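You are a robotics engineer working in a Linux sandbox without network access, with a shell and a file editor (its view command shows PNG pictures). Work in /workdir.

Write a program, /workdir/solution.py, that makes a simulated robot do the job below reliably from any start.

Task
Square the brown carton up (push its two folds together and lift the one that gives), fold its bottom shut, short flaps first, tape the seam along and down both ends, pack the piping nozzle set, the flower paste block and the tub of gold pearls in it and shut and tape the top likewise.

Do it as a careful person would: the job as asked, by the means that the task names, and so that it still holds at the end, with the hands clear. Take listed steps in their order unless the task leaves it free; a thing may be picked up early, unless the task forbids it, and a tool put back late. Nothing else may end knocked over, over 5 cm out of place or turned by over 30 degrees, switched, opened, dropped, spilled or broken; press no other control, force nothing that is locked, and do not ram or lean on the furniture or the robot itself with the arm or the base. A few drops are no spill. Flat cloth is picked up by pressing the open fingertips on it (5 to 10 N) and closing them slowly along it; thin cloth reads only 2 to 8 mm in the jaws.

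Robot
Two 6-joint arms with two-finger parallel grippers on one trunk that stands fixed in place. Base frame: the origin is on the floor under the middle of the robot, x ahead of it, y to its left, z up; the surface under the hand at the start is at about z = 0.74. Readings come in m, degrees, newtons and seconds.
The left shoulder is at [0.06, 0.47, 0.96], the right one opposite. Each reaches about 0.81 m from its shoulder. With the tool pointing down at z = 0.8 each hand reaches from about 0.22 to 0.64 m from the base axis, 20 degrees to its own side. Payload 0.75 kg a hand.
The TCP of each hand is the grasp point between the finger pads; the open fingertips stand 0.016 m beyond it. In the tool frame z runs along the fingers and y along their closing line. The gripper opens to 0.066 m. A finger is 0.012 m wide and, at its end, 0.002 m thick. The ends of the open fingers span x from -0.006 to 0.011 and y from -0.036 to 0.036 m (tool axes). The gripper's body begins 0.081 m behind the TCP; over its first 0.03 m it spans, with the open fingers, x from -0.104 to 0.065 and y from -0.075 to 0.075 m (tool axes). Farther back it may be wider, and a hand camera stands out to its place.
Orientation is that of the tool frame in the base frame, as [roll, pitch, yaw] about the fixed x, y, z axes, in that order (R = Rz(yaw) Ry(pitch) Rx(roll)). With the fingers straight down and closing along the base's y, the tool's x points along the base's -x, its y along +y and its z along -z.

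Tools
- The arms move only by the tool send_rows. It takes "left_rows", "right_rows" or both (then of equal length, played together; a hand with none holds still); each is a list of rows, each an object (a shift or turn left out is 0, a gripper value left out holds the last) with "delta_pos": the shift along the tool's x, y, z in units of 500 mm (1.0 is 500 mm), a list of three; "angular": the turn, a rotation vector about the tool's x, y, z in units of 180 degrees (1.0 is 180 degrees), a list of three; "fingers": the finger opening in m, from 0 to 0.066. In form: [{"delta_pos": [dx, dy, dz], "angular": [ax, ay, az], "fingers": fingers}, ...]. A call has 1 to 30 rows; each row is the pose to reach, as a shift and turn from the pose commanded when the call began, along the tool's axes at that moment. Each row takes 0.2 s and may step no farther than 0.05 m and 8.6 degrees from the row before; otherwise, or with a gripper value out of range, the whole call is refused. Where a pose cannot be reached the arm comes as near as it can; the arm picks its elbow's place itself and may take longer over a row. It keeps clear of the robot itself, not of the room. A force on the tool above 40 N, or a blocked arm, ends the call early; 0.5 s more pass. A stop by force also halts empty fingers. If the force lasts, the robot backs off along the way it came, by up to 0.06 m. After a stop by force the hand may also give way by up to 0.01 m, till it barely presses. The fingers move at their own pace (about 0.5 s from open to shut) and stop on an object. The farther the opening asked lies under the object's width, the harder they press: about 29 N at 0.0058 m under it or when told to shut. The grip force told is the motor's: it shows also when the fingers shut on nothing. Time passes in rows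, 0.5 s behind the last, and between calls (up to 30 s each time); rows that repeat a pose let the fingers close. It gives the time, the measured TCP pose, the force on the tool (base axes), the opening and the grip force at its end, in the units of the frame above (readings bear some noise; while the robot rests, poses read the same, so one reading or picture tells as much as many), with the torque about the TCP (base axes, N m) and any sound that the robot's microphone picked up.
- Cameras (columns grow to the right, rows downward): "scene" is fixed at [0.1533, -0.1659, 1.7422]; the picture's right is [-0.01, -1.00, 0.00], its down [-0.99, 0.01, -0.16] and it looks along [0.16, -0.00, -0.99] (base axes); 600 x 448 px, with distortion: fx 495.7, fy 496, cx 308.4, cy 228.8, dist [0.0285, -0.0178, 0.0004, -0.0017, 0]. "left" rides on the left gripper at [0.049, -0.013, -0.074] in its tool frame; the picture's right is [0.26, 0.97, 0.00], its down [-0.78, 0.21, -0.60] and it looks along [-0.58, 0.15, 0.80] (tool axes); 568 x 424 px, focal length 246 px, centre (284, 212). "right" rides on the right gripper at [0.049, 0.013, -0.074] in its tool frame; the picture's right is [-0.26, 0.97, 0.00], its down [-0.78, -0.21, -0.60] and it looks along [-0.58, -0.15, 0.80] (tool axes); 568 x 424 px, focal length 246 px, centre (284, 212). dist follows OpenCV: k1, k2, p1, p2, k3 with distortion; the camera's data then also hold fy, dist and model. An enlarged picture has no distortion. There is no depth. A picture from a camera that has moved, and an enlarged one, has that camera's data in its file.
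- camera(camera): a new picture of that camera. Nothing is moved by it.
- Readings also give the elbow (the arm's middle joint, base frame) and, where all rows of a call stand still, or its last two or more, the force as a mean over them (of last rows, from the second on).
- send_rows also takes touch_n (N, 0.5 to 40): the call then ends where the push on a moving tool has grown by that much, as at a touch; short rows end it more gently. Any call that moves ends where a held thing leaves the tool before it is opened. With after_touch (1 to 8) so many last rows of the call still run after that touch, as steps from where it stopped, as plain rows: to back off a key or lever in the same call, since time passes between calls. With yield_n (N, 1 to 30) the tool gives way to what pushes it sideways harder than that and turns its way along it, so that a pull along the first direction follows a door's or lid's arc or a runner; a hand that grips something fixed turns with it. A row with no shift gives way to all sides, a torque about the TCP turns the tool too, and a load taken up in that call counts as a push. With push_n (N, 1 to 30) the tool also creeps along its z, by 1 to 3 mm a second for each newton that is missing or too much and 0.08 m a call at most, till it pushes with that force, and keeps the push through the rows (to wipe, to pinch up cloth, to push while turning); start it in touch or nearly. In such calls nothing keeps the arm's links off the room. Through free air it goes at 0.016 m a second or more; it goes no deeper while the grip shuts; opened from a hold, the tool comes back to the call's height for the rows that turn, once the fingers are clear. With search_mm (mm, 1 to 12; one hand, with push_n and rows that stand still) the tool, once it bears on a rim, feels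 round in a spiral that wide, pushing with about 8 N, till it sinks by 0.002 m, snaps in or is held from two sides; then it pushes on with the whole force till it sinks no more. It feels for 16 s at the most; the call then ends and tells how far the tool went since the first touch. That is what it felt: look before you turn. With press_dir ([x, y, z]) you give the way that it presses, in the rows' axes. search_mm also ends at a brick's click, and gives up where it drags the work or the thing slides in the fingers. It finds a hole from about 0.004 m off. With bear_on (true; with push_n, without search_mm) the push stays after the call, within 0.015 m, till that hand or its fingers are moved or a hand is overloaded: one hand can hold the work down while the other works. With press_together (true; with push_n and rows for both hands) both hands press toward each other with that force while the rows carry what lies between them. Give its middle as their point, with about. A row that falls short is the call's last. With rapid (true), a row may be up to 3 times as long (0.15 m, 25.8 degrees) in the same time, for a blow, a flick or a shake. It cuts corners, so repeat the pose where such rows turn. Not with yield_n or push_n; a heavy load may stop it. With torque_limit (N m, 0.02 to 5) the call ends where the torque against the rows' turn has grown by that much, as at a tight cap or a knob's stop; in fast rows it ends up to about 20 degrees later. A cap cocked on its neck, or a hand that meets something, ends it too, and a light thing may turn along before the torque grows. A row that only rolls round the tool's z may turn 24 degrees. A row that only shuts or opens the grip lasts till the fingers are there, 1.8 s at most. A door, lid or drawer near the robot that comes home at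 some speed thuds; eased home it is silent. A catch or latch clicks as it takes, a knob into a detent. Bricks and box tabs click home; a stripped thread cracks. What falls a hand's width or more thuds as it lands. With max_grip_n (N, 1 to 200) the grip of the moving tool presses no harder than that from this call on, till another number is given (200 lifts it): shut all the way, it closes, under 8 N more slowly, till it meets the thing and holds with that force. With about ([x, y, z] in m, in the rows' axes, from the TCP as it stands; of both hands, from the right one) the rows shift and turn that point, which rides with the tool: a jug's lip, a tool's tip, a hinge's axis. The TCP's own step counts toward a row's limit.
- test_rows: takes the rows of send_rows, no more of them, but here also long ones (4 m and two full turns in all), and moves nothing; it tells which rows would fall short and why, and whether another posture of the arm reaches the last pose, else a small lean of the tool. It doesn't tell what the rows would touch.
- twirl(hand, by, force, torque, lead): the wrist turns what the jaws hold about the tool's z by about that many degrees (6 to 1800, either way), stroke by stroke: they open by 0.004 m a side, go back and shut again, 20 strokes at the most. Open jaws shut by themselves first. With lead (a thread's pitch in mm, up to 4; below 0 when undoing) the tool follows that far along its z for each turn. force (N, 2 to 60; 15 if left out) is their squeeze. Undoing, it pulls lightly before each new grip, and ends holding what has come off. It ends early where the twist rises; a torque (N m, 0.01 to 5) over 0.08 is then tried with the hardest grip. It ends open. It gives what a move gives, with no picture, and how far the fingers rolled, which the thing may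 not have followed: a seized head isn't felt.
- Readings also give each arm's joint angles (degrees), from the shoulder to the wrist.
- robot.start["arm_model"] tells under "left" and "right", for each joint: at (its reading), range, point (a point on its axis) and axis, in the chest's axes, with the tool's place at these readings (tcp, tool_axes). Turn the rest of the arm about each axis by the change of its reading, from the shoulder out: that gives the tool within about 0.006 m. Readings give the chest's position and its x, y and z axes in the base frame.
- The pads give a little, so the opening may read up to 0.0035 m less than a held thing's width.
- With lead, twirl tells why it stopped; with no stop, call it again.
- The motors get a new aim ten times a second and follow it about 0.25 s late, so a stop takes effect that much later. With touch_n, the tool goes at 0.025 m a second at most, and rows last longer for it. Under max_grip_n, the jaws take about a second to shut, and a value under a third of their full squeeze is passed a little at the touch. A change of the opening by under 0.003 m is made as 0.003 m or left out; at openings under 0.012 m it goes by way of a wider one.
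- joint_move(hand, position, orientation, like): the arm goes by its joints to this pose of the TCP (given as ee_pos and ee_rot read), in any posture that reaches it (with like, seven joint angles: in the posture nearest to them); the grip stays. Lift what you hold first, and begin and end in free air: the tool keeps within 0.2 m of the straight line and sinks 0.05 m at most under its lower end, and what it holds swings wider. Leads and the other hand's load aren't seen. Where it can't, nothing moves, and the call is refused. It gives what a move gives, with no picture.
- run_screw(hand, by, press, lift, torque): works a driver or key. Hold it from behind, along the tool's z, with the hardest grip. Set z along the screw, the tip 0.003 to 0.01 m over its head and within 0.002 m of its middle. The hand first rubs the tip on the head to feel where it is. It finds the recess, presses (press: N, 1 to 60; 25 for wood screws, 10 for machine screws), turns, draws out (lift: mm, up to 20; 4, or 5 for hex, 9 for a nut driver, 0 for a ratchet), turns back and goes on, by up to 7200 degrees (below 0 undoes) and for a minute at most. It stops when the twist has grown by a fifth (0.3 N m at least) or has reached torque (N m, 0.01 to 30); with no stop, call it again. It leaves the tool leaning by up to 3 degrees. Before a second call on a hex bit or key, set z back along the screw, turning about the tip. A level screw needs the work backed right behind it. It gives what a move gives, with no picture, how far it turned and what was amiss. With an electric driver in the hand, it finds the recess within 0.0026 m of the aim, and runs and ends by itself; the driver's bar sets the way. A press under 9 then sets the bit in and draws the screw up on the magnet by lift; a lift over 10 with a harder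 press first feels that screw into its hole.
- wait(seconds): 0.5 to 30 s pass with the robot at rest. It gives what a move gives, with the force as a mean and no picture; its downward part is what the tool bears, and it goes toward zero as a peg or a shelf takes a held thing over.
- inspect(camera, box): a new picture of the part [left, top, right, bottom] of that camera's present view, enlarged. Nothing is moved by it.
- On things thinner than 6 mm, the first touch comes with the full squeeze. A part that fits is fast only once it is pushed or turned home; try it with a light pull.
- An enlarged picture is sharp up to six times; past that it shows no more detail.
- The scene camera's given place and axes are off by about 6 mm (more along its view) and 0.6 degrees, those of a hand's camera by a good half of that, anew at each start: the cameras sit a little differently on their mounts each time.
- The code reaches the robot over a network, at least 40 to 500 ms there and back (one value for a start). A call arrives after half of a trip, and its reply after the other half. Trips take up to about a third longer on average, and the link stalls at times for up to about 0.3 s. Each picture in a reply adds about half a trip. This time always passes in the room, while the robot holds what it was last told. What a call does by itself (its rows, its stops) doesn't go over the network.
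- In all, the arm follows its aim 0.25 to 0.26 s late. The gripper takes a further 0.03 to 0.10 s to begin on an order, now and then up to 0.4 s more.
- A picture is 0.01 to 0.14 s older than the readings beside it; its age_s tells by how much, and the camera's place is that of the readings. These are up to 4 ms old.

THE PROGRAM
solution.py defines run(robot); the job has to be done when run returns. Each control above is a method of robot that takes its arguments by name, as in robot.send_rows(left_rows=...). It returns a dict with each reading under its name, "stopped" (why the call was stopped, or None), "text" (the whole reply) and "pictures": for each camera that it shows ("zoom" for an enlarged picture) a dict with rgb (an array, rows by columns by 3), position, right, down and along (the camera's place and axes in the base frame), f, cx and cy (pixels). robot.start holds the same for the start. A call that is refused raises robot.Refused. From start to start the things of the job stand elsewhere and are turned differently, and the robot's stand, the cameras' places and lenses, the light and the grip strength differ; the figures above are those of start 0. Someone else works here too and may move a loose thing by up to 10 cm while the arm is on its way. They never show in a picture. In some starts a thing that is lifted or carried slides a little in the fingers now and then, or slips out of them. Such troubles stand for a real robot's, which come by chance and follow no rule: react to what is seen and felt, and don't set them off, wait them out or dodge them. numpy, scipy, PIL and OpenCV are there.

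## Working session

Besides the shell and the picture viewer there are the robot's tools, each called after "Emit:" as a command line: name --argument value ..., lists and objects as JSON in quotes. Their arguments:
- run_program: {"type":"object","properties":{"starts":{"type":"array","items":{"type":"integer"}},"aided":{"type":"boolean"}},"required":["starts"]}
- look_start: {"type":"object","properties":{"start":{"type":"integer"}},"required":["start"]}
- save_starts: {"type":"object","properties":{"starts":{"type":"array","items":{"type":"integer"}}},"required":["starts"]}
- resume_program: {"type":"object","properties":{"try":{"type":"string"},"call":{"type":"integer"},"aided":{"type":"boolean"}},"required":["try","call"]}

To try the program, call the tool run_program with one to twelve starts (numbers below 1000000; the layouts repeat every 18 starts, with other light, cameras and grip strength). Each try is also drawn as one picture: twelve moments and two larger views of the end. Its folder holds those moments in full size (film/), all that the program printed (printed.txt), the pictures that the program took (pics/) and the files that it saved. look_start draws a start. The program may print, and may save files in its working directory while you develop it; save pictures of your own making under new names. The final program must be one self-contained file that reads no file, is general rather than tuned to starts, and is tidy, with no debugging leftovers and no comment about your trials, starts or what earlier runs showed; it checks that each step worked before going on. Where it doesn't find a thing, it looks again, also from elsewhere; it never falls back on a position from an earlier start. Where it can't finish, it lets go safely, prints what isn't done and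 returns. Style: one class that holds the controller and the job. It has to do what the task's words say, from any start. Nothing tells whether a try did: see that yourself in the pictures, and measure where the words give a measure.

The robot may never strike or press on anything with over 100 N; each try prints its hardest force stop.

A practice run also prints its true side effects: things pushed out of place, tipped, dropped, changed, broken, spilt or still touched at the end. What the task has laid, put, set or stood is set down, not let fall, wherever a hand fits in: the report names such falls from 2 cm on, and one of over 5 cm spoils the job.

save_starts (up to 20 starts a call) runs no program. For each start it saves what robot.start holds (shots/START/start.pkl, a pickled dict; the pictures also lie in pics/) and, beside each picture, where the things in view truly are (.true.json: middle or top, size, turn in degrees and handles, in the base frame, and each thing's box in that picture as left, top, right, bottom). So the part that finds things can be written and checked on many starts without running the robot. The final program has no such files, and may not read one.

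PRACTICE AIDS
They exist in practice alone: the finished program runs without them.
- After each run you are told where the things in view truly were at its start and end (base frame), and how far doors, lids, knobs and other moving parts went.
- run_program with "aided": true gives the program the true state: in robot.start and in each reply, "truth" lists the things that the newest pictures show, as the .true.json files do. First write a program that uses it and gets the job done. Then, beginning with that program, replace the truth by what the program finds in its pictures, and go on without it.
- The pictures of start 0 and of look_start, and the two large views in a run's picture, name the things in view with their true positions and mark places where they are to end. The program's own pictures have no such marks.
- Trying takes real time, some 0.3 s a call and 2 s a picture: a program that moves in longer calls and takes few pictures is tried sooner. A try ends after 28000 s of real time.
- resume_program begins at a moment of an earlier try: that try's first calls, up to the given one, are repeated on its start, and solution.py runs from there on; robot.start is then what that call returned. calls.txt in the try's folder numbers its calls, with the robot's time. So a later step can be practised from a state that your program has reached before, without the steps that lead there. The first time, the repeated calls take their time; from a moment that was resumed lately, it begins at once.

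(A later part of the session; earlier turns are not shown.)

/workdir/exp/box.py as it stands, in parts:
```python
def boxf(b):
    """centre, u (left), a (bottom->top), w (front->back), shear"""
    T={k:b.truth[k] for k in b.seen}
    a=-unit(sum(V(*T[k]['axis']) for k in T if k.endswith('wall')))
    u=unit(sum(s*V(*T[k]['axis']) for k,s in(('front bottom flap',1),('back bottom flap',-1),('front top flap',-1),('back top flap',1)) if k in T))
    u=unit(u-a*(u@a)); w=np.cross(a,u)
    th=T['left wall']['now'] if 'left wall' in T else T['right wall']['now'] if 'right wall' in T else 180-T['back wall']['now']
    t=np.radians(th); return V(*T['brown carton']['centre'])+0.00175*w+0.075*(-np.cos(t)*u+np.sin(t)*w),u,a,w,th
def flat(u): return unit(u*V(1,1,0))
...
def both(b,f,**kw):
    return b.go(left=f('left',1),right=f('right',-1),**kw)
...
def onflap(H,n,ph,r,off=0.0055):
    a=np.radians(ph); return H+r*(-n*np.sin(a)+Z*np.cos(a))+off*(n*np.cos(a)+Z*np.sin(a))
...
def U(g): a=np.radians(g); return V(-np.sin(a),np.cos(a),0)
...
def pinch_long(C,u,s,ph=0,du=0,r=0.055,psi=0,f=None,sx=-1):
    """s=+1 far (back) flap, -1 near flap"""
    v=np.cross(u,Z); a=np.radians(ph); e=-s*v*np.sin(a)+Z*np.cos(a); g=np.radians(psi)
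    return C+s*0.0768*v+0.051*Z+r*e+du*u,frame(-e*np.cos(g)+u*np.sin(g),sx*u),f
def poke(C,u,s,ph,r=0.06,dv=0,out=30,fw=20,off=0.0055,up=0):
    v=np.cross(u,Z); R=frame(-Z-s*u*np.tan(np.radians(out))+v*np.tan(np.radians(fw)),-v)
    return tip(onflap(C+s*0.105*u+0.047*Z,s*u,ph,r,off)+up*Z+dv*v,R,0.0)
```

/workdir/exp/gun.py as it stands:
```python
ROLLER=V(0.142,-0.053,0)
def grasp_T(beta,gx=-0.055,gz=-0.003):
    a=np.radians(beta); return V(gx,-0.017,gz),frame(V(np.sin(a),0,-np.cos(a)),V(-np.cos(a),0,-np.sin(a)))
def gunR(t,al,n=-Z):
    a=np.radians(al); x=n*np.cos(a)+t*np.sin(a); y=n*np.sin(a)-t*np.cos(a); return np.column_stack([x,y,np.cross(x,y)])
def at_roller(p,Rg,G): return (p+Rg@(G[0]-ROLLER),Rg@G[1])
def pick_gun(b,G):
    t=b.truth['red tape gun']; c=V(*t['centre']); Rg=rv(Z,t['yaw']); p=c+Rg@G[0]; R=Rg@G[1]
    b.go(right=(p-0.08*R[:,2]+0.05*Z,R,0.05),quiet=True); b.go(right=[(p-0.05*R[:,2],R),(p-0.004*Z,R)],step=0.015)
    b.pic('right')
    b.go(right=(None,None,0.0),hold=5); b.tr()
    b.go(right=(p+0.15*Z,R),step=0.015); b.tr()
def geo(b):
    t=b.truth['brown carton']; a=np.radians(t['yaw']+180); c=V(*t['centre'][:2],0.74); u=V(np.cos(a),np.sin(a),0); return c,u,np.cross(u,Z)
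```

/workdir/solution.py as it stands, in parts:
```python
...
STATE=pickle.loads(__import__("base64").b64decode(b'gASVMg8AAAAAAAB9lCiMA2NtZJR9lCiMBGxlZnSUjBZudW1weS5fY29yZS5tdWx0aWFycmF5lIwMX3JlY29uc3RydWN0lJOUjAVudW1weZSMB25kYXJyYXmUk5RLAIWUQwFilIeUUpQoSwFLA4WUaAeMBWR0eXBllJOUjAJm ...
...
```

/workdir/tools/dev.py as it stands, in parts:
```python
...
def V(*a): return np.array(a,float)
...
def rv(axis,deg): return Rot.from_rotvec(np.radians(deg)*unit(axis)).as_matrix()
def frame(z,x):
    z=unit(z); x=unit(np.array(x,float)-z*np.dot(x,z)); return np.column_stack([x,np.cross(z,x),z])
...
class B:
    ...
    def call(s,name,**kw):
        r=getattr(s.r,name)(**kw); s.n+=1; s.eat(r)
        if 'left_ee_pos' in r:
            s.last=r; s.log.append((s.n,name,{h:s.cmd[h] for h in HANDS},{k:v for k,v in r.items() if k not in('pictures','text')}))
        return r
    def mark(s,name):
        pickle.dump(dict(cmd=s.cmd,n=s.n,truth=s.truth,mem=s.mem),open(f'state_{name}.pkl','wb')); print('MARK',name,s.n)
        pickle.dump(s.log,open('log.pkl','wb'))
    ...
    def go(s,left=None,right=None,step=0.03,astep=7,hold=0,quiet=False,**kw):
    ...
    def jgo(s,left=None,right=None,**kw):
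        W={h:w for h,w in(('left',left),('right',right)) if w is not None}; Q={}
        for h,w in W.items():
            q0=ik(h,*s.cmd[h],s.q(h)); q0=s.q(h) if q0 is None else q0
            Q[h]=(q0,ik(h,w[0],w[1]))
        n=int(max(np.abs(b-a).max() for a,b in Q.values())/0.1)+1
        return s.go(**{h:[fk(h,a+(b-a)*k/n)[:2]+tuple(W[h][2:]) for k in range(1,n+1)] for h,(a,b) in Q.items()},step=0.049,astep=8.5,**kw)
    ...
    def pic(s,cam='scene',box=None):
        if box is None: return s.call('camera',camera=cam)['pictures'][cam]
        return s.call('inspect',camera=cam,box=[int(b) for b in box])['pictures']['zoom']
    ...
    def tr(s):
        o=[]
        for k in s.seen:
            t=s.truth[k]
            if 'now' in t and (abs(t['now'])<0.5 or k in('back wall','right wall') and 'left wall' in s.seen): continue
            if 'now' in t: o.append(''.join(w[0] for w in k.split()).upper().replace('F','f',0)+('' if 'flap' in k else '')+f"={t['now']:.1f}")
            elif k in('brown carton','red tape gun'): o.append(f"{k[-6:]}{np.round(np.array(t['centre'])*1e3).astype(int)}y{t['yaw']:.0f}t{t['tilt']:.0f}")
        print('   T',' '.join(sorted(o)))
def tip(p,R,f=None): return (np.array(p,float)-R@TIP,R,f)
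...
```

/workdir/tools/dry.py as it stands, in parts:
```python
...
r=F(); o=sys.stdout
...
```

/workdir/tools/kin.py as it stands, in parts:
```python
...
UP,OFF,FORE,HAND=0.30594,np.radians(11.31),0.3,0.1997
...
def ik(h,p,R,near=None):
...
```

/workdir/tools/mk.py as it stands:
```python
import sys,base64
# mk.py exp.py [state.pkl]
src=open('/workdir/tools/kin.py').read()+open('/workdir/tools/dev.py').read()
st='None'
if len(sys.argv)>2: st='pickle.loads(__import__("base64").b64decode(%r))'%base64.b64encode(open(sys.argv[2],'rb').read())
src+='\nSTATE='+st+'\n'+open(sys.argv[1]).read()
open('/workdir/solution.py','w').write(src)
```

Emit:
resume_program --try "025_start15" --call 83 --aided true

```text
start 15: the program ran to its end; ended at 176 s after 13 calls; force stops 0; side effects: kit gun was pushed out of place; kit carton back bottom is still touched; picture: runs/026_start15/film.png
truly, at the start (base frame, m): brown carton middle [0.429, 0.009, 0.742], turned -82.0 degrees; piping nozzle set middle [0.338, 0.259, 0.76], turned -52.0 degrees; brown carton inside top [0.385, 0.002, 0.818], turned -82.0 degrees; flower paste block middle [0.457, 0.253, 0.757], turned 19.0 degrees; tub of gold pearls middle [0.557, 0.218, 0.772], turned -65.0 degrees; brown carton back bottom flap middle [0.363, -0.153, 0.751], turned to 0.0 degrees (shut 90.0, open 0.0); brown carton back wall middle [0.451, -0.14, 0.751], turned to 178.0 degrees (shut 90.0, open 0.0); brown carton front bottom flap middle [0.341, -0.004, 0.742], turned to 0.0 degrees (shut 90.0, open 0.0); brown carton left bottom flap middle [0.34, 0.026, 0.748], turned to 0.0 degrees (shut 90.0, open 0.0); brown carton left wall middle [0.424, 0.038, 0.748], turned to 2.0 degrees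 (shut 90.0, open 0.0); brown carton back top flap middle [0.539, -0.127, 0.751], turned to 0.0 degrees (shut 90.0, open 0.0); brown carton front top flap middle [0.517, 0.022, 0.742], turned to 0.0 degrees (shut 90.0, open 0.0); brown carton left top flap middle [0.508, 0.051, 0.748], turned to 0.0 degrees (shut 90.0, open 0.0); red tape gun middle [0.421, -0.368, 0.769], turned 25.0 degrees; carton leaflet middle [0.738, -0.047, 0.873], turned -94.0 degrees
truly, at the end (base frame, m): brown carton middle [0.308, -0.181, 0.866], turned -46.0 degrees; piping nozzle set middle [0.338, 0.259, 0.76], turned -52.0 degrees; brown carton inside top [0.363, -0.128, 0.911], turned -46.0 degrees; flower paste block middle [0.458, 0.254, 0.757], turned 19.0 degrees; tub of gold pearls middle [0.557, 0.218, 0.772], turned -65.0 degrees; brown carton back bottom flap middle [0.417, -0.068, 0.955], turned to -4.5 degrees (shut 90.0, open 0.0); brown carton right bottom flap middle [0.408, -0.176, 0.915], turned to 88.1 degrees (shut 90.0, open 0.0); brown carton left bottom flap middle [0.287, -0.048, 0.951], turned to 0.0 degrees (shut 90.0, open 0.0); brown carton back wall middle [0.415, -0.07, 0.866], turned to 87.8 degrees (shut 90.0, open 0.0); brown carton front bottom flap middle [0.308, -0.181, 0.955], turned to 0.1 degrees (shut 90.0, open 0.0); brown carton left wall middle [0.287, -0.048, 0.866], turned to 92.2 degrees (shut 90.0, open 0.0); brown carton right wall middle [0.435, -0.203, 0.866], turned to 92.2 degrees (shut 90.0, open 0.0); brown carton back top flap middle [0.414, -0.071, 0.778], turned to 1.1 degrees (shut 90.0, open 0.0); brown carton left top flap middle [0.287, -0.048, 0.782], turned to 0.0 degrees (shut 90.0, open 0.0); brown carton right top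 flap middle [0.435, -0.203, 0.782], turned to -0.0 degrees (shut 90.0, open 0.0); brown carton front top flap middle [0.308, -0.181, 0.778], turned to -0.1 degrees (shut 90.0, open 0.0)
truly, parts that move: brown carton back bottom flap turns from 90 (shut) to 0 (open) degrees: 0 at the start, -6.4 to 0 on the way, -4.5 at the end; brown carton back wall turns from 90 (shut) to 0 (open) degrees: 178 at the start, 86.2 to 178 on the way, 87.8 at the end; brown carton front bottom flap turns from 90 (shut) to 0 (open) degrees: 0 at the start, 0 to 0.1 on the way, 0.1 at the end; brown carton left bottom flap turns from 90 (shut) to 0 (open) degrees: 0 at the start, 0 to 0 on the way, 0 at the end; brown carton left wall turns from 90 (shut) to 0 (open) degrees: 2 at the start, 2 to 93.8 on the way, 92.2 at the end; brown carton back top flap turns from 90 (shut) to 0 (open) degrees: 0 at the start, -2.3 to 1.9 on the way, 1.1 at the end; brown carton front top flap turns from 90 (shut) to 0 (open) degrees: 0 at the start, -0.8 to 2.2 on the way, -0.1 at the end; brown carton left top flap turns from 90 (shut) to 0 (open) degrees: 0 at the start, 0 to 0 on the way, 0 at the end
   T BBF=-4.3 BTF=1.7 LW=89.8 RBF=122.7 carton[ 302 -175  866]y-47t90
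86 R p[ 422 -166  907] e[-1  6  6] a[1.1 0.1 0.3] F[-1  1  8] o0.0 q[43 20 93 -8 56  3]
   T BBF=-4.3 BTF=1.7 LW=89.8 RBF=136.9 carton[ 302 -175  866]y-47t90
87 R p[ 424 -169  901] e[-3  7  5] a[ 1.  -0.   0.2] F[-2  0  7] o0.0 q[ 46  21  94 -18  56  10]
   T BBF=-4.3 BTF=1.7 LW=93.0 RBF=147.5 carton[ 308 -181  866]y-47t90
   T BBF=-4.4 BTF=1.4 LW=92.3 RBF=77.9 carton[ 307 -180  866]y-47t90
   T BBF=-4.4 BTF=1.4 LW=92.0 RBF=120.8 carton[ 306 -180  866]y-47t90
90 R p[ 425 -169  901] e[-2  7  5] a[1.2 0.2 0.5] F[-1  2  6] o0.0 q[ 45  21  94 -17  56   9]
   T BBF=-4.4 BTF=1.4 LW=93.2 RBF=145.9 carton[ 309 -182  866]y-46t90
   T BBF=-4.4 BTF=1.2 LW=92.4 RBF=80.4 carton[ 308 -181  866]y-46t90
   T BBF=-4.4 BTF=1.3 LW=92.3 RBF=120.6 carton[ 308 -181  866]y-46t90
93 R p[ 425 -169  901] e[-3  8  5] a[ 1.2 -0.   0.6] F[0 2 5] o0.0 q[ 46  21  94 -17  56  10]
   T BBF=-4.4 BTF=1.3 LW=93.4 RBF=144.7 carton[ 310 -183  866]y-46t90
   T BBF=-4.5 BTF=1.1 LW=92.2 RBF=88.1 carton[ 308 -181  866]y-46t90
   T BBF=-4.5 BTF=1.1 LW=92.2 RBF=88.1 carton[ 308 -181  866]y-46t90
MARK b 96
```

```bash
cd /workdir
cat >> exp/box.py <<'E'
def poke_long(C,u,s,ph,r=0.06,du=0,out=30,sw=20,off=0.0055,up=0,f=0.0,x=None):
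    v=np.cross(u,Z); R=frame(-Z-s*v*np.tan(np.radians(out))-u*np.tan(np.radians(sw)),u if x is None else x)
    return tip(onflap(C+s*0.075*v+0.051*Z,s*v,ph,r,off)+up*Z+du*u,R,f)
def straddle(C,u,du=0,up=0,sw=20,dv=0,f=0.066):
    v=np.cross(u,Z); return tip(C+(0.0545+up)*Z+du*u+dv*v,frame(-Z-u*np.tan(np.radians(sw)),u),f)
E
cat exp/gun.py exp/box.py > exp/e20.py; cat >> exp/e20.py <<'E'
def run(robot):
    b=B(robot,STATE); b.pic(); C,u,a,w,th=boxf(b); u=flat(u); v=np.cross(u,Z)
    b.go(left=(None,None,0.05),hold=2,quiet=True)
    b.go(left=pinch_long(C,u,1,-6,du=0.09,psi=-40,sx=1,r=0.13),step=0.015,quiet=True)
    Rr=lambda ph,**k:pinch_long(C,u,1,ph,**{**dict(du=-0.04,psi=20,sx=-1),**k})
    b.jgo(left=poke(C,u,1,0,off=0.05,up=0.05,dv=0.015),right=Rr(-5,r=0.115,f=0.05,psi=30,du=-0.06),quiet=True)
    b.go(right=Rr(-5),step=0.015,quiet=True)
    b.go(right=(None,None,0),hold=3); b.tr()
    b.pic(); C,u,a,w,th=boxf(b); u=flat(u); v=np.cross(u,Z)
    S=lambda ph,**k:poke(C,u,1,ph,**k)
    b.go(left=[S(0,off=0.03,dv=0.025),S(0,dv=0.025)],step=0.015,quiet=True); b.tr()
    K=dict(dv=0.015,fw=10)
    b.go(left=[S(20,dv=0.025),S(45,dv=0.02,r=0.055)],step=0.008); b.tr()
    if abs(boxf(b)[4]-90)>25: b.pic(); return
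    b.go(left=[S(70,out=25,r=0.045,**K),S(90,out=20,r=0.04,**K),S(115,out=10,r=0.035,**K),S(135,out=0,r=0.035,**K),S(155,out=-8,r=0.035,**K)],step=0.008); b.tr()
    b.call('wait',seconds=15)
    b.go(left=[S(110,out=5,r=0.035,**K),S(70,out=20,up=0.09,r=0.035,**K)],step=0.015,quiet=True); b.tr(); b.mark('a')
    F=lambda ph,**k:poke_long(C,u,-1,ph,du=0.03,**k)
    b.go(left=[F(0,off=0.04,up=0.06),F(0,off=0.03),F(0)],step=0.02,quiet=True)
    for p in(30,60,100):
        b.go(left=[F(p-15,out=25),F(p,out=20)],step=0.008,quiet=p!=100); b.tr()
    b.pic(); b.call('wait',seconds=15)
    b.go(left=F(40,up=0.06),step=0.015,quiet=True); b.tr()
    b.go(left=(V(0.3,0.15,1.05),None),quiet=True)
    for p in(25,45,58):
        b.go(right=Rr(p),step=0.01,astep=4,quiet=p!=58); b.tr()
    b.call('wait',seconds=20); b.tr()
    b.go(right=Rr(45),step=0.01,astep=4,quiet=True)
    b.go(right=(None,None,0.03),hold=2,quiet=True); b.tr()
    b.go(right=[Rr(40,r=0.11),Rr(20,r=0.14,du=-0.15,psi=30)],step=0.015,quiet=True); b.pic(); b.tr(); b.mark('b')
E
python3 tools/mk.py exp/e20.py runs/026_start15/state_b.pkl; python3 tools/dry.py runs/026_start15 96
```

```text
Traceback (most recent call last):
  File "/workdir/tools/dry.py", line 40, in <module>
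    G['run'](r); print('dry ok, calls to',r.k,'sim s',round(r.t),file=o)
    ~~~~~~~~^^^
  File "/workdir/solution.py", line 207, in run
    b.jgo(left=poke(C,u,1,0,off=0.05,up=0.05,dv=0.015),right=Rr(-5,r=0.115,f=0.05,psi=30,du=-0.06),quiet=True)
    ~~~~~^^^^^^^^^^^^^^^^^^^^^^^^^^^^^^^^^^^^^^^^^^^^^^^^^^^^^^^^^^^^^^^^^^^^^^^^^^^^^^^^^^^^^^^^^^^^^^^^^^^^^
  File "/workdir/solution.py", line 104, in jgo
    n=int(max(np.abs(b-a).max() for a,b in Q.values())/0.1)+1
          ~~~^^^^^^^^^^^^^^^^^^^^^^^^^^^^^^^^^^^^^^^^^
  File "/workdir/solution.py", line 104, in <genexpr>
    n=int(max(np.abs(b-a).max() for a,b in Q.values())/0.1)+1
                     ~^~
TypeError: unsupported operand type(s) for -: 'NoneType' and 'float'
```

```bash
cd /workdir; python3 - <<'E'
s=open('exp/e20.py').read()
s=s.replace("right=Rr(-5,r=0.115,f=0.05,psi=30,du=-0.06)","right=(Rr(-5,r=0.115,du=-0.06)[0],Rr(12,psi=30)[1],0.05)")
open('exp/e20.py','w').write(s)
E
python3 tools/mk.py exp/e20.py runs/026_start15/state_b.pkl; python3 tools/dry.py runs/026_start15 96
```

```text
dry ok, calls to 124 sim s 44>>> 106 left {'reach'} [ 0.315 -0.056  0.9  ]
>>> 108 left {'reach'} [ 0.317 -0.058  1.035]
>>> 109 left {'reach'} [ 0.275 -0.164  0.991]
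>>> 110 left {'reach'} [ 0.299 -0.14   0.987]
>>> 111 left {'reach'} [ 0.316 -0.124  0.967]
>>> 112 left {'reach'} [ 0.324 -0.116  0.927]
>>> 115 left {'reach'} [ 0.304 -0.136  1.04 ]
>>> 116 left {'jump', 'reach'} [0.3  0.15 1.05]
>>> 119 right {'limit[5]'} [ 0.411 -0.134  0.946]
>>> 121 right {'limit[5]'} [ 0.416 -0.129  0.956]
```

```bash
cd /workdir; python3 - <<'E'
s=open('exp/e20.py').read()
s=s.replace("""    b.go(left=(None,None,0.05),hold=2,quiet=True)
""","""    p,R=b.cmd['left']; T=rv(Z,-14); C2=V(0.34,-0.03,C[2]); p2=C2+T@(p-C)
    b.go(left=[(p+0.025*Z,R),(p2+0.025*Z,T@R),(p2,T@R)],right=(b.cmd['right'][0]+V(0,-0.08,0.03),None),step=0.012,quiet=True)
    b.go(left=(None,None,0.05),hold=2,quiet=True)
    b.pic(); b.tr(); C,u,a,w,th=boxf(b) if b.r.__class__.__name__!='F' else (C2,T@u,0,0,0); u=flat(u); v=np.cross(u,Z)
""")
s=s.replace("b.pic(); C,u,a,w,th=boxf(b); u=flat(u); v=np.cross(u,Z)\n    S=","b.pic(); C,u,a,w,th=boxf(b) if b.r.__class__.__name__!='F' else (C,u,0,0,0); u=flat(u); v=np.cross(u,Z)\n    S=")
s=s.replace("poke_long(C,u,-1,ph,du=0.03,**k)","poke_long(C,u,-1,ph,du=0.03,sw=30,**k)").replace("du=-0.04,psi=20,sx=-1","du=-0.03,psi=25,sx=-1")
open('exp/e20.py','w').write(s)
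E
python3 tools/mk.py exp/e20.py runs/026_start15/state_b.pkl; python3 tools/dry.py runs/026_start15 96
```

```text
dry ok, calls to 126 sim s 48>>> 121 right {'jump', 'limit[5]'} [ 0.381 -0.041  0.946]
>>> 123 right {'limit[5]', 'jump'} [ 0.388 -0.037  0.956]
```

```bash
cd /workdir; cat > tools/env.py <<'E'
exec(open('/workdir/tools/kin.py').read()+open('/workdir/tools/dev.py').read()+open('/workdir/exp/gun.py').read()+open('/workdir/exp/box.py').read())
def show(h,poses):
    q=None
    for t in poses:
        n=ik(h,t[0],t[1],q)
        S=V(0.06,0.47 if h=='left' else -0.47,0.96)
        print(h[0],None if n is None else np.degrees(n).round().astype(int),round(np.linalg.norm(t[0]-t[1][:,2]*HAND-S),3)); q=q if n is None else n
E
python3 - <<'E'
exec(open('tools/env.py').read())
C=V(0.34,-0.03,0.866)
for g in (30,0):
  u=U(g)
  for psi in (25,10):
    print(g,psi); show('right',[pinch_long(C,u,1,ph,du=-0.03,psi=psi) for ph in(0,20,40,50,58)])
E
```

```text
30 25
r [ 43  45  40  24  89 -76] 0.587
r [ 45  25  77  24  54 -89] 0.508
r [  48   16  101   35   23 -109] 0.43
r [  49   14  110   77   10 -154] 0.395
r [  50   14  116  147   13 -227] 0.371
30 10
r [ 48  55  19  10 103 -69] 0.605
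r [ 51  27  72   3  59 -71] 0.523
r [ 55  16  97 -14  26 -58] 0.443
r [ 57  14 107 -52  14 -22] 0.407
r [  58   15  113 -111   15   36] 0.381
0 25
r [ 42  26  73  20  65 -54] 0.52
r [ 50  16  92   3  41 -47] 0.463
r [ 58  12 106 -43  23  -8] 0.409
r [ 62  13 112 -79  25  26] 0.386
r [  64   14  116 -101   31   46] 0.371
0 10
r [ 46  34  57   7  82 -44] 0.558
r [ 54  22  80 -12  59 -33] 0.502
r [ 63  17  96 -43  45  -6] 0.449
r [ 66  18 102 -63  44  13] 0.426
r [ 69  19 106 -77  47  27] 0.412
```

```bash
cd /workdir; sed -i 's/T=rv(Z,-14); C2=V(0.34,-0.03,C\[2\])/T=rv(Z,-43); C2=V(0.34,-0.01,C[2])/; s/du=-0.03,psi=25,sx=-1/du=-0.03,psi=12,sx=-1/' exp/e20.py
python3 tools/mk.py exp/e20.py runs/026_start15/state_b.pkl; python3 tools/dry.py runs/026_start15 96
```

```text
dry ok, calls to 126 sim s 46
```

Emit:
resume_program --try "026_start15" --call 96 --aided true

```text
start 15: the program ran to its end; ended at 278 s after 30 calls; force stops 0; side effects: kit gun was pushed out of place; picture: runs/027_start15/film.png
truly, at the start (base frame, m): brown carton middle [0.429, 0.009, 0.742], turned -82.0 degrees; piping nozzle set middle [0.338, 0.259, 0.76], turned -52.0 degrees; brown carton inside top [0.385, 0.002, 0.818], turned -82.0 degrees; flower paste block middle [0.457, 0.253, 0.757], turned 19.0 degrees; tub of gold pearls middle [0.557, 0.218, 0.772], turned -65.0 degrees; brown carton back bottom flap middle [0.363, -0.153, 0.751], turned to 0.0 degrees (shut 90.0, open 0.0); brown carton back wall middle [0.451, -0.14, 0.751], turned to 178.0 degrees (shut 90.0, open 0.0); brown carton front bottom flap middle [0.341, -0.004, 0.742], turned to 0.0 degrees (shut 90.0, open 0.0); brown carton left bottom flap middle [0.34, 0.026, 0.748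], turned to 0.0 degrees (shut 90.0, open 0.0); brown carton left wall middle [0.424, 0.038, 0.748], turned to 2.0 degrees (shut 90.0, open 0.0); brown carton back top flap middle [0.539, -0.127, 0.751], turned to 0.0 degrees (shut 90.0, open 0.0); brown carton front top flap middle [0.517, 0.022, 0.742], turned to 0.0 degrees (shut 90.0, open 0.0); brown carton left top flap middle [0.508, 0.051, 0.748], turned to 0.0 degrees (shut 90.0, open 0.0); red tape gun middle [0.421, -0.368, 0.769], turned 25.0 degrees; carton leaflet middle [0.738, -0.047, 0.873], turned -94.0 degrees
truly, at the end (base frame, m): brown carton middle [0.255, 0.005, 0.866], turned -95.0 degrees; piping nozzle set middle [0.338, 0.259, 0.76], turned -52.0 degrees; brown carton inside top [0.332, -0.002, 0.911], turned -95.0 degrees; flower paste block middle [0.458, 0.254, 0.757], turned 19.0 degrees; tub of gold pearls middle [0.557, 0.218, 0.772], turned -65.0 degrees; brown carton right bottom flap middle [0.326, -0.071, 0.914], turned to 87.8 degrees (shut 90.0, open 0.0); brown carton left bottom flap middle [0.337, 0.066, 0.914], turned to 87.4 degrees (shut 90.0, open 0.0); brown carton back bottom flap middle [0.393, -0.009, 0.952], turned to 23.7 degrees (shut 90.0, open 0.0); brown carton front bottom flap middle [0.284, 0.002, 0.941], turned to 49.2 degrees (shut 90.0, open 0.0); brown carton right wall middle [0.323, -0.109, 0.866], turned to 89.3 degrees (shut 90.0, open 0.0); brown carton left wall middle [0.342, 0.104, 0.866], turned to 89.3 degrees (shut 90.0, open 0.0); brown carton back wall middle [0.408, -0.01, 0.866], turned to 90.7 degrees (shut 90.0, open 0.0); brown carton right top flap middle [0.323, -0.109, 0.781], turned to -0.0 degrees (shut 90.0, open 0.0); brown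 carton left top flap middle [0.342, 0.104, 0.781], turned to 0.0 degrees (shut 90.0, open 0.0); brown carton back top flap middle [0.409, -0.01, 0.778], turned to -0.0 degrees (shut 90.0, open 0.0); brown carton front top flap middle [0.249, 0.005, 0.777], turned to -10.9 degrees (shut 90.0, open 0.0)
truly, parts that move: brown carton back bottom flap turns from 90 (shut) to 0 (open) degrees: 0 at the start, -8.1 to 44.3 on the way, 23.7 at the end; brown carton back wall turns from 90 (shut) to 0 (open) degrees: 178 at the start, 86.2 to 178 on the way, 90.7 at the end; brown carton front bottom flap turns from 90 (shut) to 0 (open) degrees: 0 at the start, 0 to 84.7 on the way, 49.2 at the end; brown carton left bottom flap turns from 90 (shut) to 0 (open) degrees: 0 at the start, 0 to 137.7 on the way, 87.4 at the end; brown carton left wall turns from 90 (shut) to 0 (open) degrees: 2 at the start, 2 to 93.8 on the way, 89.3 at the end; brown carton back top flap turns from 90 (shut) to 0 (open) degrees: 0 at the start, -0.1 to 4.7 on the way, -0 at the end; brown carton front top flap turns from 90 (shut) to 0 (open) degrees: 0 at the start, -29.3 to 1.8 on the way, -10.9 at the end; brown carton left top flap turns from 90 (shut) to 0 (open) degrees: 0 at the start, 0 to 0 on the way, 0 at the end
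   T BBF=-6.4 BTF=1.0 LW=87.4 RBF=88.0 carton[265   5 866]y-89t90
104 R p[427 -28 970] e[ 3 -1 -1] a[-0.   0.5 -0.6] F[2 1 4] o2.3 q[ 46  47  35  12  93 -42]
   T BBF=-7.6 BTF=1.0 LW=87.4 RBF=88.0 carton[265   5 867]y-89t90
   T BBF=-7.8 BTF=1.0 LW=87.4 RBF=88.0 carton[265   4 866]y-89t90
107 L p[365  94 973] e[ 7 13  2] a[ 0.7 -0.4  1.2] F[-3 11  2] o0.0 q[ 50   7 105   4  34  54]
   T BBF=-7.9 BTF=1.5 LBF=23.8 LW=92.4 RBF=88.0 carton[267 -16 866]y-87t90
108 L p[353  83 909] e[-1 -3  8] a[-1.  -1.  -0.4] F[-4  4  3] o0.0 q[ 58  29  78 -14  73  62]
   T BBF=-8.1 BTF=0.7 FTF=0.9 LBF=137.6 LW=87.4 RBF=88.0 carton[264   0 867]y-88t90
   T BBF=-8.1 BTF=0.7 FTF=0.8 LBF=83.4 LW=87.4 RBF=88.0 carton[265   0 867]y-88t90
MARK a 110
   T BBF=-7.2 BTF=2.0 FBF=9.5 FTF=0.8 LBF=83.4 LW=90.1 RBF=88.0 carton[272  -2 866]y-90t90
   T BBF=-6.0 BTF=4.7 FBF=15.7 LBF=83.4 LW=92.4 RBF=87.9 carton[282  -6 866]y-93t90
114 L p[311  28 943] e[-10 -10  16] a[-1.4 -1.7 -1.6] F[-4  0  9] o0.0 q[ 61  12 105  -6  27 -30]
   T BBF=-6.7 BTF=3.1 FBF=79.7 FTF=1.4 LBF=88.8 LW=91.3 RBF=89.3 carton[284  -5 866]y-94t90
   T BBF=-7.2 FBF=49.5 FTF=1.6 LBF=88.5 LW=88.0 RBF=88.0 carton[268   2 866]y-89t90
   T BBF=19.6 BTF=1.4 FBF=49.4 LBF=88.2 LW=88.4 RBF=88.0 carton[271   2 866]y-89t90
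   T BBF=42.3 BTF=4.7 FBF=49.4 LBF=88.2 LW=88.4 RBF=88.0 carton[275   2 866]y-89t90
121 R p[379 -25 967] e[ 7  2 19] a[ 0.2 -1.5  0.6] F[ 1  0 17] o3.4 q[ 69  22  98 -76  46  22]
   T BBF=43.9 BTF=1.4 FBF=50.6 FTF=-26.4 LBF=87.8 LW=88.9 RBF=88.0 carton[292   2 863]y-90t81
   T BBF=44.3 BTF=1.4 FBF=50.6 FTF=-29.3 LBF=87.8 LW=88.9 RBF=88.0 carton[294   2 862]y-90t81
   T BBF=26.6 FBF=51.1 FTF=-11.0 LBF=87.6 LW=89.2 RBF=88.0 carton[272   2 865]y-93t90
   T BBF=23.7 FBF=49.2 FTF=-10.9 LBF=87.4 LW=89.3 RBF=87.8 carton[255   5 866]y-95t90
MARK b 126
```

```bash
cd /workdir
cat >> exp/box.py <<'E'
def pad(C,n,half,hz,ph,r=0.06,out=50,off=0.0055,up=0,f=0.066):
    a=np.radians(out); return tip(onflap(C+half*n+hz*Z,n,ph,r,off)+up*Z,frame(-n*np.sin(a)-Z*np.cos(a),n),f)
def DRY(b): return b.r.__class__.__name__=='F'
def look(b,C=None,u=None):
    b.pic(); b.tr()
    if not DRY(b) or C is None: C,u=boxf(b)[:2]
    u=flat(u); return C,u,np.cross(u,Z)
E
python3 - <<'E'
exec(open('tools/env.py').read())
for C,g in((V(0.35,-0.05,0.866),45),(V(0.40,-0.05,0.866),45)):
  u=U(g); v=np.cross(u,Z)
  print(C,g)
  show('left',[pad(C,v,0.075,0.051,0,off=0.03,up=0.03)]+[pad(C,v,0.075,0.051,ph) for ph in(0,45,90)])
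  show('right',[pad(C,-v,0.075,0.051,0,off=0.03,up=0.03)]+[pad(C,-v,0.075,0.051,ph) for ph in(0,45,90)])
  show('left',[pad(C,u,0.105,0.047,ph) for ph in(0,45,90)])
  show('right',[pad(C,-u,0.105,0.047,ph) for ph in(0,45,90)])
  show('left',[straddle(C,u,up=up,du=du,sw=30) for up,du in((0.08,0.0),(0,0),(0,0.08))])
E
```

```text
[ 0.35  -0.05   0.866] 45
l None 0.612
l [ 37  55  28  50 101 -90] 0.6
l [ 41  52  36  50  94 -91] 0.592
l [ 43  53  44  50  87 -96] 0.582
r [ 66 -16 129 -42  25  53] 0.313
r [ 65  -9 128 -52  19  63] 0.316
r [ 62   0 121 -53  16  63] 0.347
r [ 61   8 120 -77  12  87] 0.352
l [ 74   3 115 -56  26  73] 0.373
l [ 70  11 108 -55  24  69] 0.404
l [ 69  18 106 -65  20  80] 0.411
r [  25   39   58   47  100 -109] 0.556
r [  30   37   66   48   93 -109] 0.539
r [  32   38   71   48   87 -113] 0.525
l [ 64  28  63 -11  60  22] 0.545
l [ 64  31  74 -13  47  26] 0.516
l [ 68  17  97 -18  40  34] 0.445
[ 0.4   -0.05   0.866] 45
l None 0.652
l None 0.639
l None 0.629
l None 0.619
r [ 57 -11 125 -28  20  34] 0.333
r [ 56  -4 124 -37  14  43] 0.338
r [ 55   4 116 -36  13  41] 0.371
r [ 54  12 114 -60   8  65] 0.378
l [ 66   6 111 -49  21  60] 0.389
l [ 64  14 103 -45  20  56] 0.423
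l [ 63  21 101 -56  16  66] 0.431
r [ 23  56  28  50 111 -99] 0.6
r [  27   49   44   48  102 -104] 0.582
r [  29   48   53   48   95 -108] 0.567
l [59 34 53 -8 64 16] 0.566
l [59 36 66 -9 50 18] 0.539
l [ 62  21  91 -13  40  25] 0.466
```

```bash
cd /workdir; cat exp/gun.py exp/box.py > exp/e21.py; cat >> exp/e21.py <<'E'
def run(robot):
    b=B(robot,STATE); C,u,v=look(b)
    b.go(left=(V(0.3,0.2,1.08),None),quiet=True)
    p,R=b.cmd['right']; C2=V(0.345,-0.03,C[2]); Ts=[rv(Z,k*47/4) for k in range(5)]
    P=[C+(C2-C)*k/4+T@(p-C) for k,T in enumerate(Ts)]; Rs=[T@R@rv(Y,-k*6) for k,T in enumerate(Ts)]; Rs=[T@R for T in Ts]
    P=[x-0.0*u for x in P]
    b.go(right=[(p+0.012*Z,R)]+[(x+0.012*Z,r) for x,r in zip(P,Rs)][1:]+[(P[-1],Rs[-1])],step=0.012)
    b.go(right=(None,None,0.05),hold=2,quiet=True)
    C,u,v=look(b,C2,Ts[-1]@u)
    b.go(right=(P[-1]+0.06*Z-0.08*u-0.03*v,rv(v,20)@rv(u,-15)@Rs[-1]),step=0.015,quiet=True)
    F=lambda s,ph,**k:pad(C,s*v,0.075,0.051,ph,**k)
    b.jgo(left=F(1,0,off=0.025,up=0.03,out=40),right=F(-1,0,off=0.025,up=0.04),quiet=True)
    both(b,lambda h,s:[F(s,0,off=0.02),F(s,0)],step=0.015,quiet=True); b.tr()
    for p in(30,60,80,100):
        both(b,lambda h,s:[F(s,p-15),F(s,p)],step=0.008,quiet=p not in(30,100)); b.tr()
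    b.pic(); b.call('wait',seconds=20); b.tr()
    both(b,lambda h,s:[F(s,70),F(s,40,up=0.03)],step=0.015,quiet=True); C,u,v=look(b,C,u); b.mark('a')
E
python3 tools/mk.py exp/e21.py runs/027_start15/state_a.pkl; python3 tools/dry.py runs/027_start15 110
```

```text
dry ok, calls to 126 sim s 20>>> 113 right {'reach'} [0.42  0.012 0.972]
>>> 114 right {'reach'} [0.42  0.012 0.972]
>>> 116 right {'reach', 'jump'} [ 0.461 -0.063  1.032]
```

```bash
cd /workdir; cat exp/gun.py exp/box.py > exp/e21.py; cat >> exp/e21.py <<'E'
def run(robot):
    b=B(robot,STATE); C,u,v=look(b)
    b.go(right=(None,None,0.05),hold=2,quiet=True)
    b.go(right=[pinch_long(C,u,1,10,r=0.115,du=-0.05,psi=25,f=0.05),pinch_long(C,u,1,10,r=0.13,du=-0.22,psi=20,f=0.05)],step=0.02,quiet=True)
    b.jgo(left=(pinch_long(C,u,1,-6,du=0.05,r=0.115)[0],pinch_long(C,u,1,8,psi=-30,sx=1)[1],0.05),quiet=True)
    b.go(left=pinch_long(C,u,1,-6,du=0.03,psi=-25,sx=1),step=0.015,quiet=True)
    b.go(left=(None,None,0),hold=3); C,u,v=look(b)
    p,R=b.cmd['left']; C2=V(0.345,-0.03,C[2]); Ts=[rv(Z,k*47/4) for k in range(5)]
    P=[C+(C2-C)*k/4+T@(p-C) for k,T in enumerate(Ts)]; Rs=[T@R for T in Ts]
    b.go(left=[(p+0.025*Z,R)]+[(x+0.025*Z,r) for x,r in zip(P,Rs)][1:]+[(P[-1],Rs[-1])],step=0.012)
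    b.go(left=(None,None,0.05),hold=2,quiet=True)
    C,u,v=look(b,C2,Ts[-1]@u)
    b.go(left=(P[-1]+0.06*Z+0.05*u,Rs[-1]),step=0.015,quiet=True)
    F=lambda s,ph,**k:pad(C,s*v,0.075,0.051,ph,**k)
    b.jgo(left=F(1,0,off=0.025,up=0.045,out=35),right=F(-1,0,off=0.025,up=0.04),quiet=True)
    both(b,lambda h,s:[F(s,0,off=0.02),F(s,0)],step=0.015,quiet=True); b.tr()
    for p in(30,60,80,100):
        both(b,lambda h,s:[F(s,p-15),F(s,p)],step=0.008,quiet=p not in(30,100)); b.tr()
    b.pic(); b.call('wait',seconds=20); b.tr()
    both(b,lambda h,s:[F(s,70),F(s,40,up=0.03)],step=0.015,quiet=True); C,u,v=look(b,C,u); b.mark('a')
E
python3 tools/mk.py exp/e21.py runs/027_start15/state_a.pkl; python3 tools/dry.py runs/027_start15 110
```

```text
dry ok, calls to 131 sim s 30
```

Emit:
resume_program --try "027_start15" --call 110 --aided true

```text
start 15: the program ran to its end; ended at 270 s after 21 calls; force stops 0; side effects: kit gun was pushed out of place; picture: runs/028_start15/film.png
truly, at the start (base frame, m): brown carton middle [0.429, 0.009, 0.742], turned -82.0 degrees; piping nozzle set middle [0.338, 0.259, 0.76], turned -52.0 degrees; brown carton inside top [0.385, 0.002, 0.818], turned -82.0 degrees; flower paste block middle [0.457, 0.253, 0.757], turned 19.0 degrees; tub of gold pearls middle [0.557, 0.218, 0.772], turned -65.0 degrees; brown carton back bottom flap middle [0.363, -0.153, 0.751], turned to 0.0 degrees (shut 90.0, open 0.0); brown carton back wall middle [0.451, -0.14, 0.751], turned to 178.0 degrees (shut 90.0, open 0.0); brown carton front bottom flap middle [0.341, -0.004, 0.742], turned to 0.0 degrees (shut 90.0, open 0.0); brown carton left bottom flap middle [0.34, 0.026, 0.748], turned to 0.0 degrees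 (shut 90.0, open 0.0); brown carton left wall middle [0.424, 0.038, 0.748], turned to 2.0 degrees (shut 90.0, open 0.0); brown carton back top flap middle [0.539, -0.127, 0.751], turned to 0.0 degrees (shut 90.0, open 0.0); brown carton front top flap middle [0.517, 0.022, 0.742], turned to 0.0 degrees (shut 90.0, open 0.0); brown carton left top flap middle [0.508, 0.051, 0.748], turned to 0.0 degrees (shut 90.0, open 0.0); red tape gun middle [0.421, -0.368, 0.769], turned 25.0 degrees; carton leaflet middle [0.738, -0.047, 0.873], turned -94.0 degrees
truly, at the end (base frame, m): brown carton middle [0.272, -0.146, 0.866], turned -37.0 degrees; piping nozzle set middle [0.338, 0.259, 0.76], turned -52.0 degrees; flower paste block middle [0.458, 0.254, 0.757], turned 19.0 degrees; brown carton back bottom flap middle [0.362, -0.023, 0.955], turned to 1.9 degrees (shut 90.0, open 0.0); brown carton front bottom flap middle [0.288, -0.125, 0.945], turned to 42.9 degrees (shut 90.0, open 0.0); brown carton right bottom flap middle [0.373, -0.125, 0.915], turned to 88.1 degrees (shut 90.0, open 0.0); brown carton left bottom flap middle [0.263, -0.043, 0.916], turned to 85.9 degrees (shut 90.0, open 0.0); brown carton back wall middle [0.363, -0.022, 0.866], turned to 89.7 degrees (shut 90.0, open 0.0); brown carton right wall middle [0.404, -0.147, 0.866], turned to 90.3 degrees (shut 90.0, open 0.0); brown carton left wall middle [0.232, -0.02, 0.866], turned to 90.3 degrees (shut 90.0, open 0.0); brown carton back top flap middle [0.363, -0.022, 0.778], turned to -0.3 degrees (shut 90.0, open 0.0); brown carton front top flap middle [0.273, -0.145, 0.778], turned to 1.6 degrees (shut 90.0, open 0.0); brown carton right top flap middle [0.404, -0.147, 0.782], turned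 to -0.0 degrees (shut 90.0, open 0.0); brown carton left top flap middle [0.232, -0.02, 0.782], turned to 0.0 degrees (shut 90.0, open 0.0); carton leaflet middle [0.738, -0.047, 0.873], turned -94.0 degrees
truly, parts that move: brown carton back bottom flap turns from 90 (shut) to 0 (open) degrees: 0 at the start, -8.1 to 13.1 on the way, 1.9 at the end; brown carton back wall turns from 90 (shut) to 0 (open) degrees: 178 at the start, 87.6 to 178 on the way, 89.7 at the end; brown carton front bottom flap turns from 90 (shut) to 0 (open) degrees: 0 at the start, 0 to 74.2 on the way, 42.9 at the end; brown carton left bottom flap turns from 90 (shut) to 0 (open) degrees: 0 at the start, 0 to 137.7 on the way, 85.9 at the end; brown carton left wall turns from 90 (shut) to 0 (open) degrees: 2 at the start, 2 to 92.4 on the way, 90.3 at the end; brown carton back top flap turns from 90 (shut) to 0 (open) degrees: 0 at the start, -1.5 to 3.2 on the way, -0.3 at the end; brown carton front top flap turns from 90 (shut) to 0 (open) degrees: 0 at the start, -0.1 to 4.4 on the way, 1.6 at the end; brown carton left top flap turns from 90 (shut) to 0 (open) degrees: 0 at the start, 0 to 0 on the way, 0 at the end
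   T BBF=-8.1 BTF=0.7 FTF=0.8 LBF=83.4 LW=87.4 RBF=88.0 carton[265   0 867]y-88t90
116 L p[421  34 975] e[-2  1  2] a[ 0.3 -0.2 -0.4] F[-7  6  0] o2.3 q[ 43  34  60  22  73 -48]
   T BBF=-6.3 BTF=0.7 FTF=0.8 LBF=83.4 LW=87.4 RBF=88.0 carton[263  -3 867]y-86t90
118 L p[378  55 974] e[1 1 1] a[ 0.5 -0.2  0.1] F[ 5 -5  6] o2.3 q[53 17 87  0 50 13]
   T BBF=-6.7 BTF=0.6 FTF=1.1 LBF=83.2 LW=87.4 RBF=87.9 carton[304 -89 866]y-39t90
   T BBF=-6.5 BTF=0.6 FBF=1.7 FTF=1.1 LBF=83.2 LW=87.6 RBF=87.9 carton[302 -92 867]y-38t90
124 L p[418  34 975] e[25 19 -9] a[ 0.9 -0.1  2.1] F[14 -1  2] o65.9 q[ 35  44  52  49  88 -95]
124 R p[313 -81 982] e[-4 -3 -2] a[-0.5 -0.   0.3] F[-6 -8  3] o65.7 q[ 60  -1 121 -31  13  36]
   T BBF=13.1 BTF=3.2 FBF=22.9 FTF=1.0 LBF=84.0 LW=89.4 RBF=87.9 carton[312 -89 866]y-37t90
   T BBF=8.0 BTF=-1.2 FBF=70.7 FTF=4.4 LBF=88.1 LW=90.9 RBF=88.8 carton[ 294 -116  866]y-37t90
   T BBF=2.2 BTF=-1.5 FBF=60.6 FTF=3.9 LBF=87.3 LW=90.9 RBF=88.3 carton[ 275 -139  866]y-38t90
127 L p[380  -5 929] e[9 6 5] a[ 0.4 -0.6  0.8] F[3 2 2] o65.9 q[ 41  45  59  50  79 -99]
127 R p[340 -48 931] e[1 3 7] a[ 1.1  0.  -0.4] F[-2  0  4] o65.7 q[ 59  11 117 -78   6  83]
   T BBF=1.9 BTF=-1.3 FBF=72.6 FTF=3.3 LBF=88.4 LW=90.6 RBF=88.8 carton[ 275 -141  866]y-38t90
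   T BBF=1.9 BTF=-1.2 FBF=74.2 FTF=3.7 LBF=88.5 LW=90.7 RBF=91.0 carton[ 274 -142  866]y-38t90
   T BBF=1.9 FBF=42.9 FTF=1.6 LBF=85.9 LW=90.3 RBF=88.1 carton[ 272 -146  866]y-37t90
MARK a 131
```

```bash
cd /workdir
cat exp/gun.py exp/box.py > exp/e22.py; cat >> exp/e22.py <<'E'
def run(robot):
    b=B(robot,None); b.n=118; b.truth=STATE['truth']; C,u,v=look(b,V(0.345,-0.03,0.866),U(51))
    p,R=b.cmd['left']; H=C+0.0768*v+0.051*Z
    def LP(a): T=rv(u,-a); return H+T@(p-H),T@R
    b.go(left=[LP(a) for a in(12,24,36)],step=0.01,astep=4); b.tr()
    b.go(left=[LP(a) for a in(24,12,6)],step=0.01,astep=4,quiet=True); C,u,v=look(b,C,u)
    F=lambda ph,du=-0.02,**k:pad(C+du*u,-v,0.075,0.051,ph,**k)
    b.jgo(right=F(0,off=0.03,up=0.04),quiet=True)
    b.go(right=[F(0,off=0.02),F(0)],step=0.015,quiet=True)
    for q in(30,60,100):
        b.go(right=[F(q-15),F(q)],step=0.008,quiet=q==60); b.tr()
    b.go(right=F(90,du=-0.045,r=0.05,out=55,up=-0.012),step=0.008); C,u,v=look(b,C,u)
    def G(ph,r=0.045,sw=30,up=0):
        return tip(onflap(C+0.075*v+0.051*Z,v,ph,r,0.003)-0.033*v+0.04*u+up*Z,frame(-Z-u*np.tan(np.radians(sw)),u),0.066)
    b.go(left=(None,None,0.066),hold=2,quiet=True); b.tr()
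    b.go(left=G(10),step=0.01,quiet=True); b.tr()
    for q in(30,60,90):
        b.go(left=[G(q-15),G(q)],step=0.008); b.tr()
    b.go(left=G(90,up=-0.015),step=0.008); b.tr(); b.pic()
    b.go(right=[F(70,du=-0.045,up=0.03),F(0,du=-0.1,up=0.05,off=0.05)],step=0.02,quiet=True); look(b,C,u); b.pic('left'); b.mark('a')
E
python3 tools/mk.py exp/e22.py runs/028_start15/state_a.pkl; sed -i 's/s.c={h:(ST\[.cmd.\]\[h\] if ST else/s.c={h:(ST["cmd"][h] if ST and ST["n"]==n else/' tools/dry.py; python3 tools/dry.py runs/028_start15 118; python3 -c "
exec(open('tools/env.py').read()); u=U(51); print(rv(u,-30)@Z, np.cross(u,Z))"
```

```text
dry ok, calls to 139 sim s 25
[-0.3147 -0.3886  0.866 ] [ 0.6293  0.7771 -0.    ]>>> 128 right {'jump'} [ 0.357 -0.087  0.922]
>>> 137 right {'limit[3 5]', 'jump'} [ 0.337 -0.198  1.039]
```

```bash
cd /workdir; sed -i 's/F=lambda ph,du=-0.02,\*\*k:pad(C+du\*u,-v,0.075,0.051,ph,\*\*k)/F=lambda ph,du=-0.02,**k:pad(C+du*u,-v,0.075,0.051,ph,out=33,**k)/; s/F(90,du=-0.045,r=0.05,out=55,up=-0.012)/F(90,du=-0.06,r=0.05,up=-0.012)/; s/F(70,du=-0.045,up=0.03)/F(70,du=-0.06,up=0.03)/; s/0.033\*v+0.04\*u/0.033*v+0.05*u/' exp/e22.py; python3 tools/mk.py exp/e22.py runs/028_start15/state_a.pkl;  python3 tools/dry.py runs/028_start15 118
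```

```text
dry ok, calls to 139 sim s 25
```

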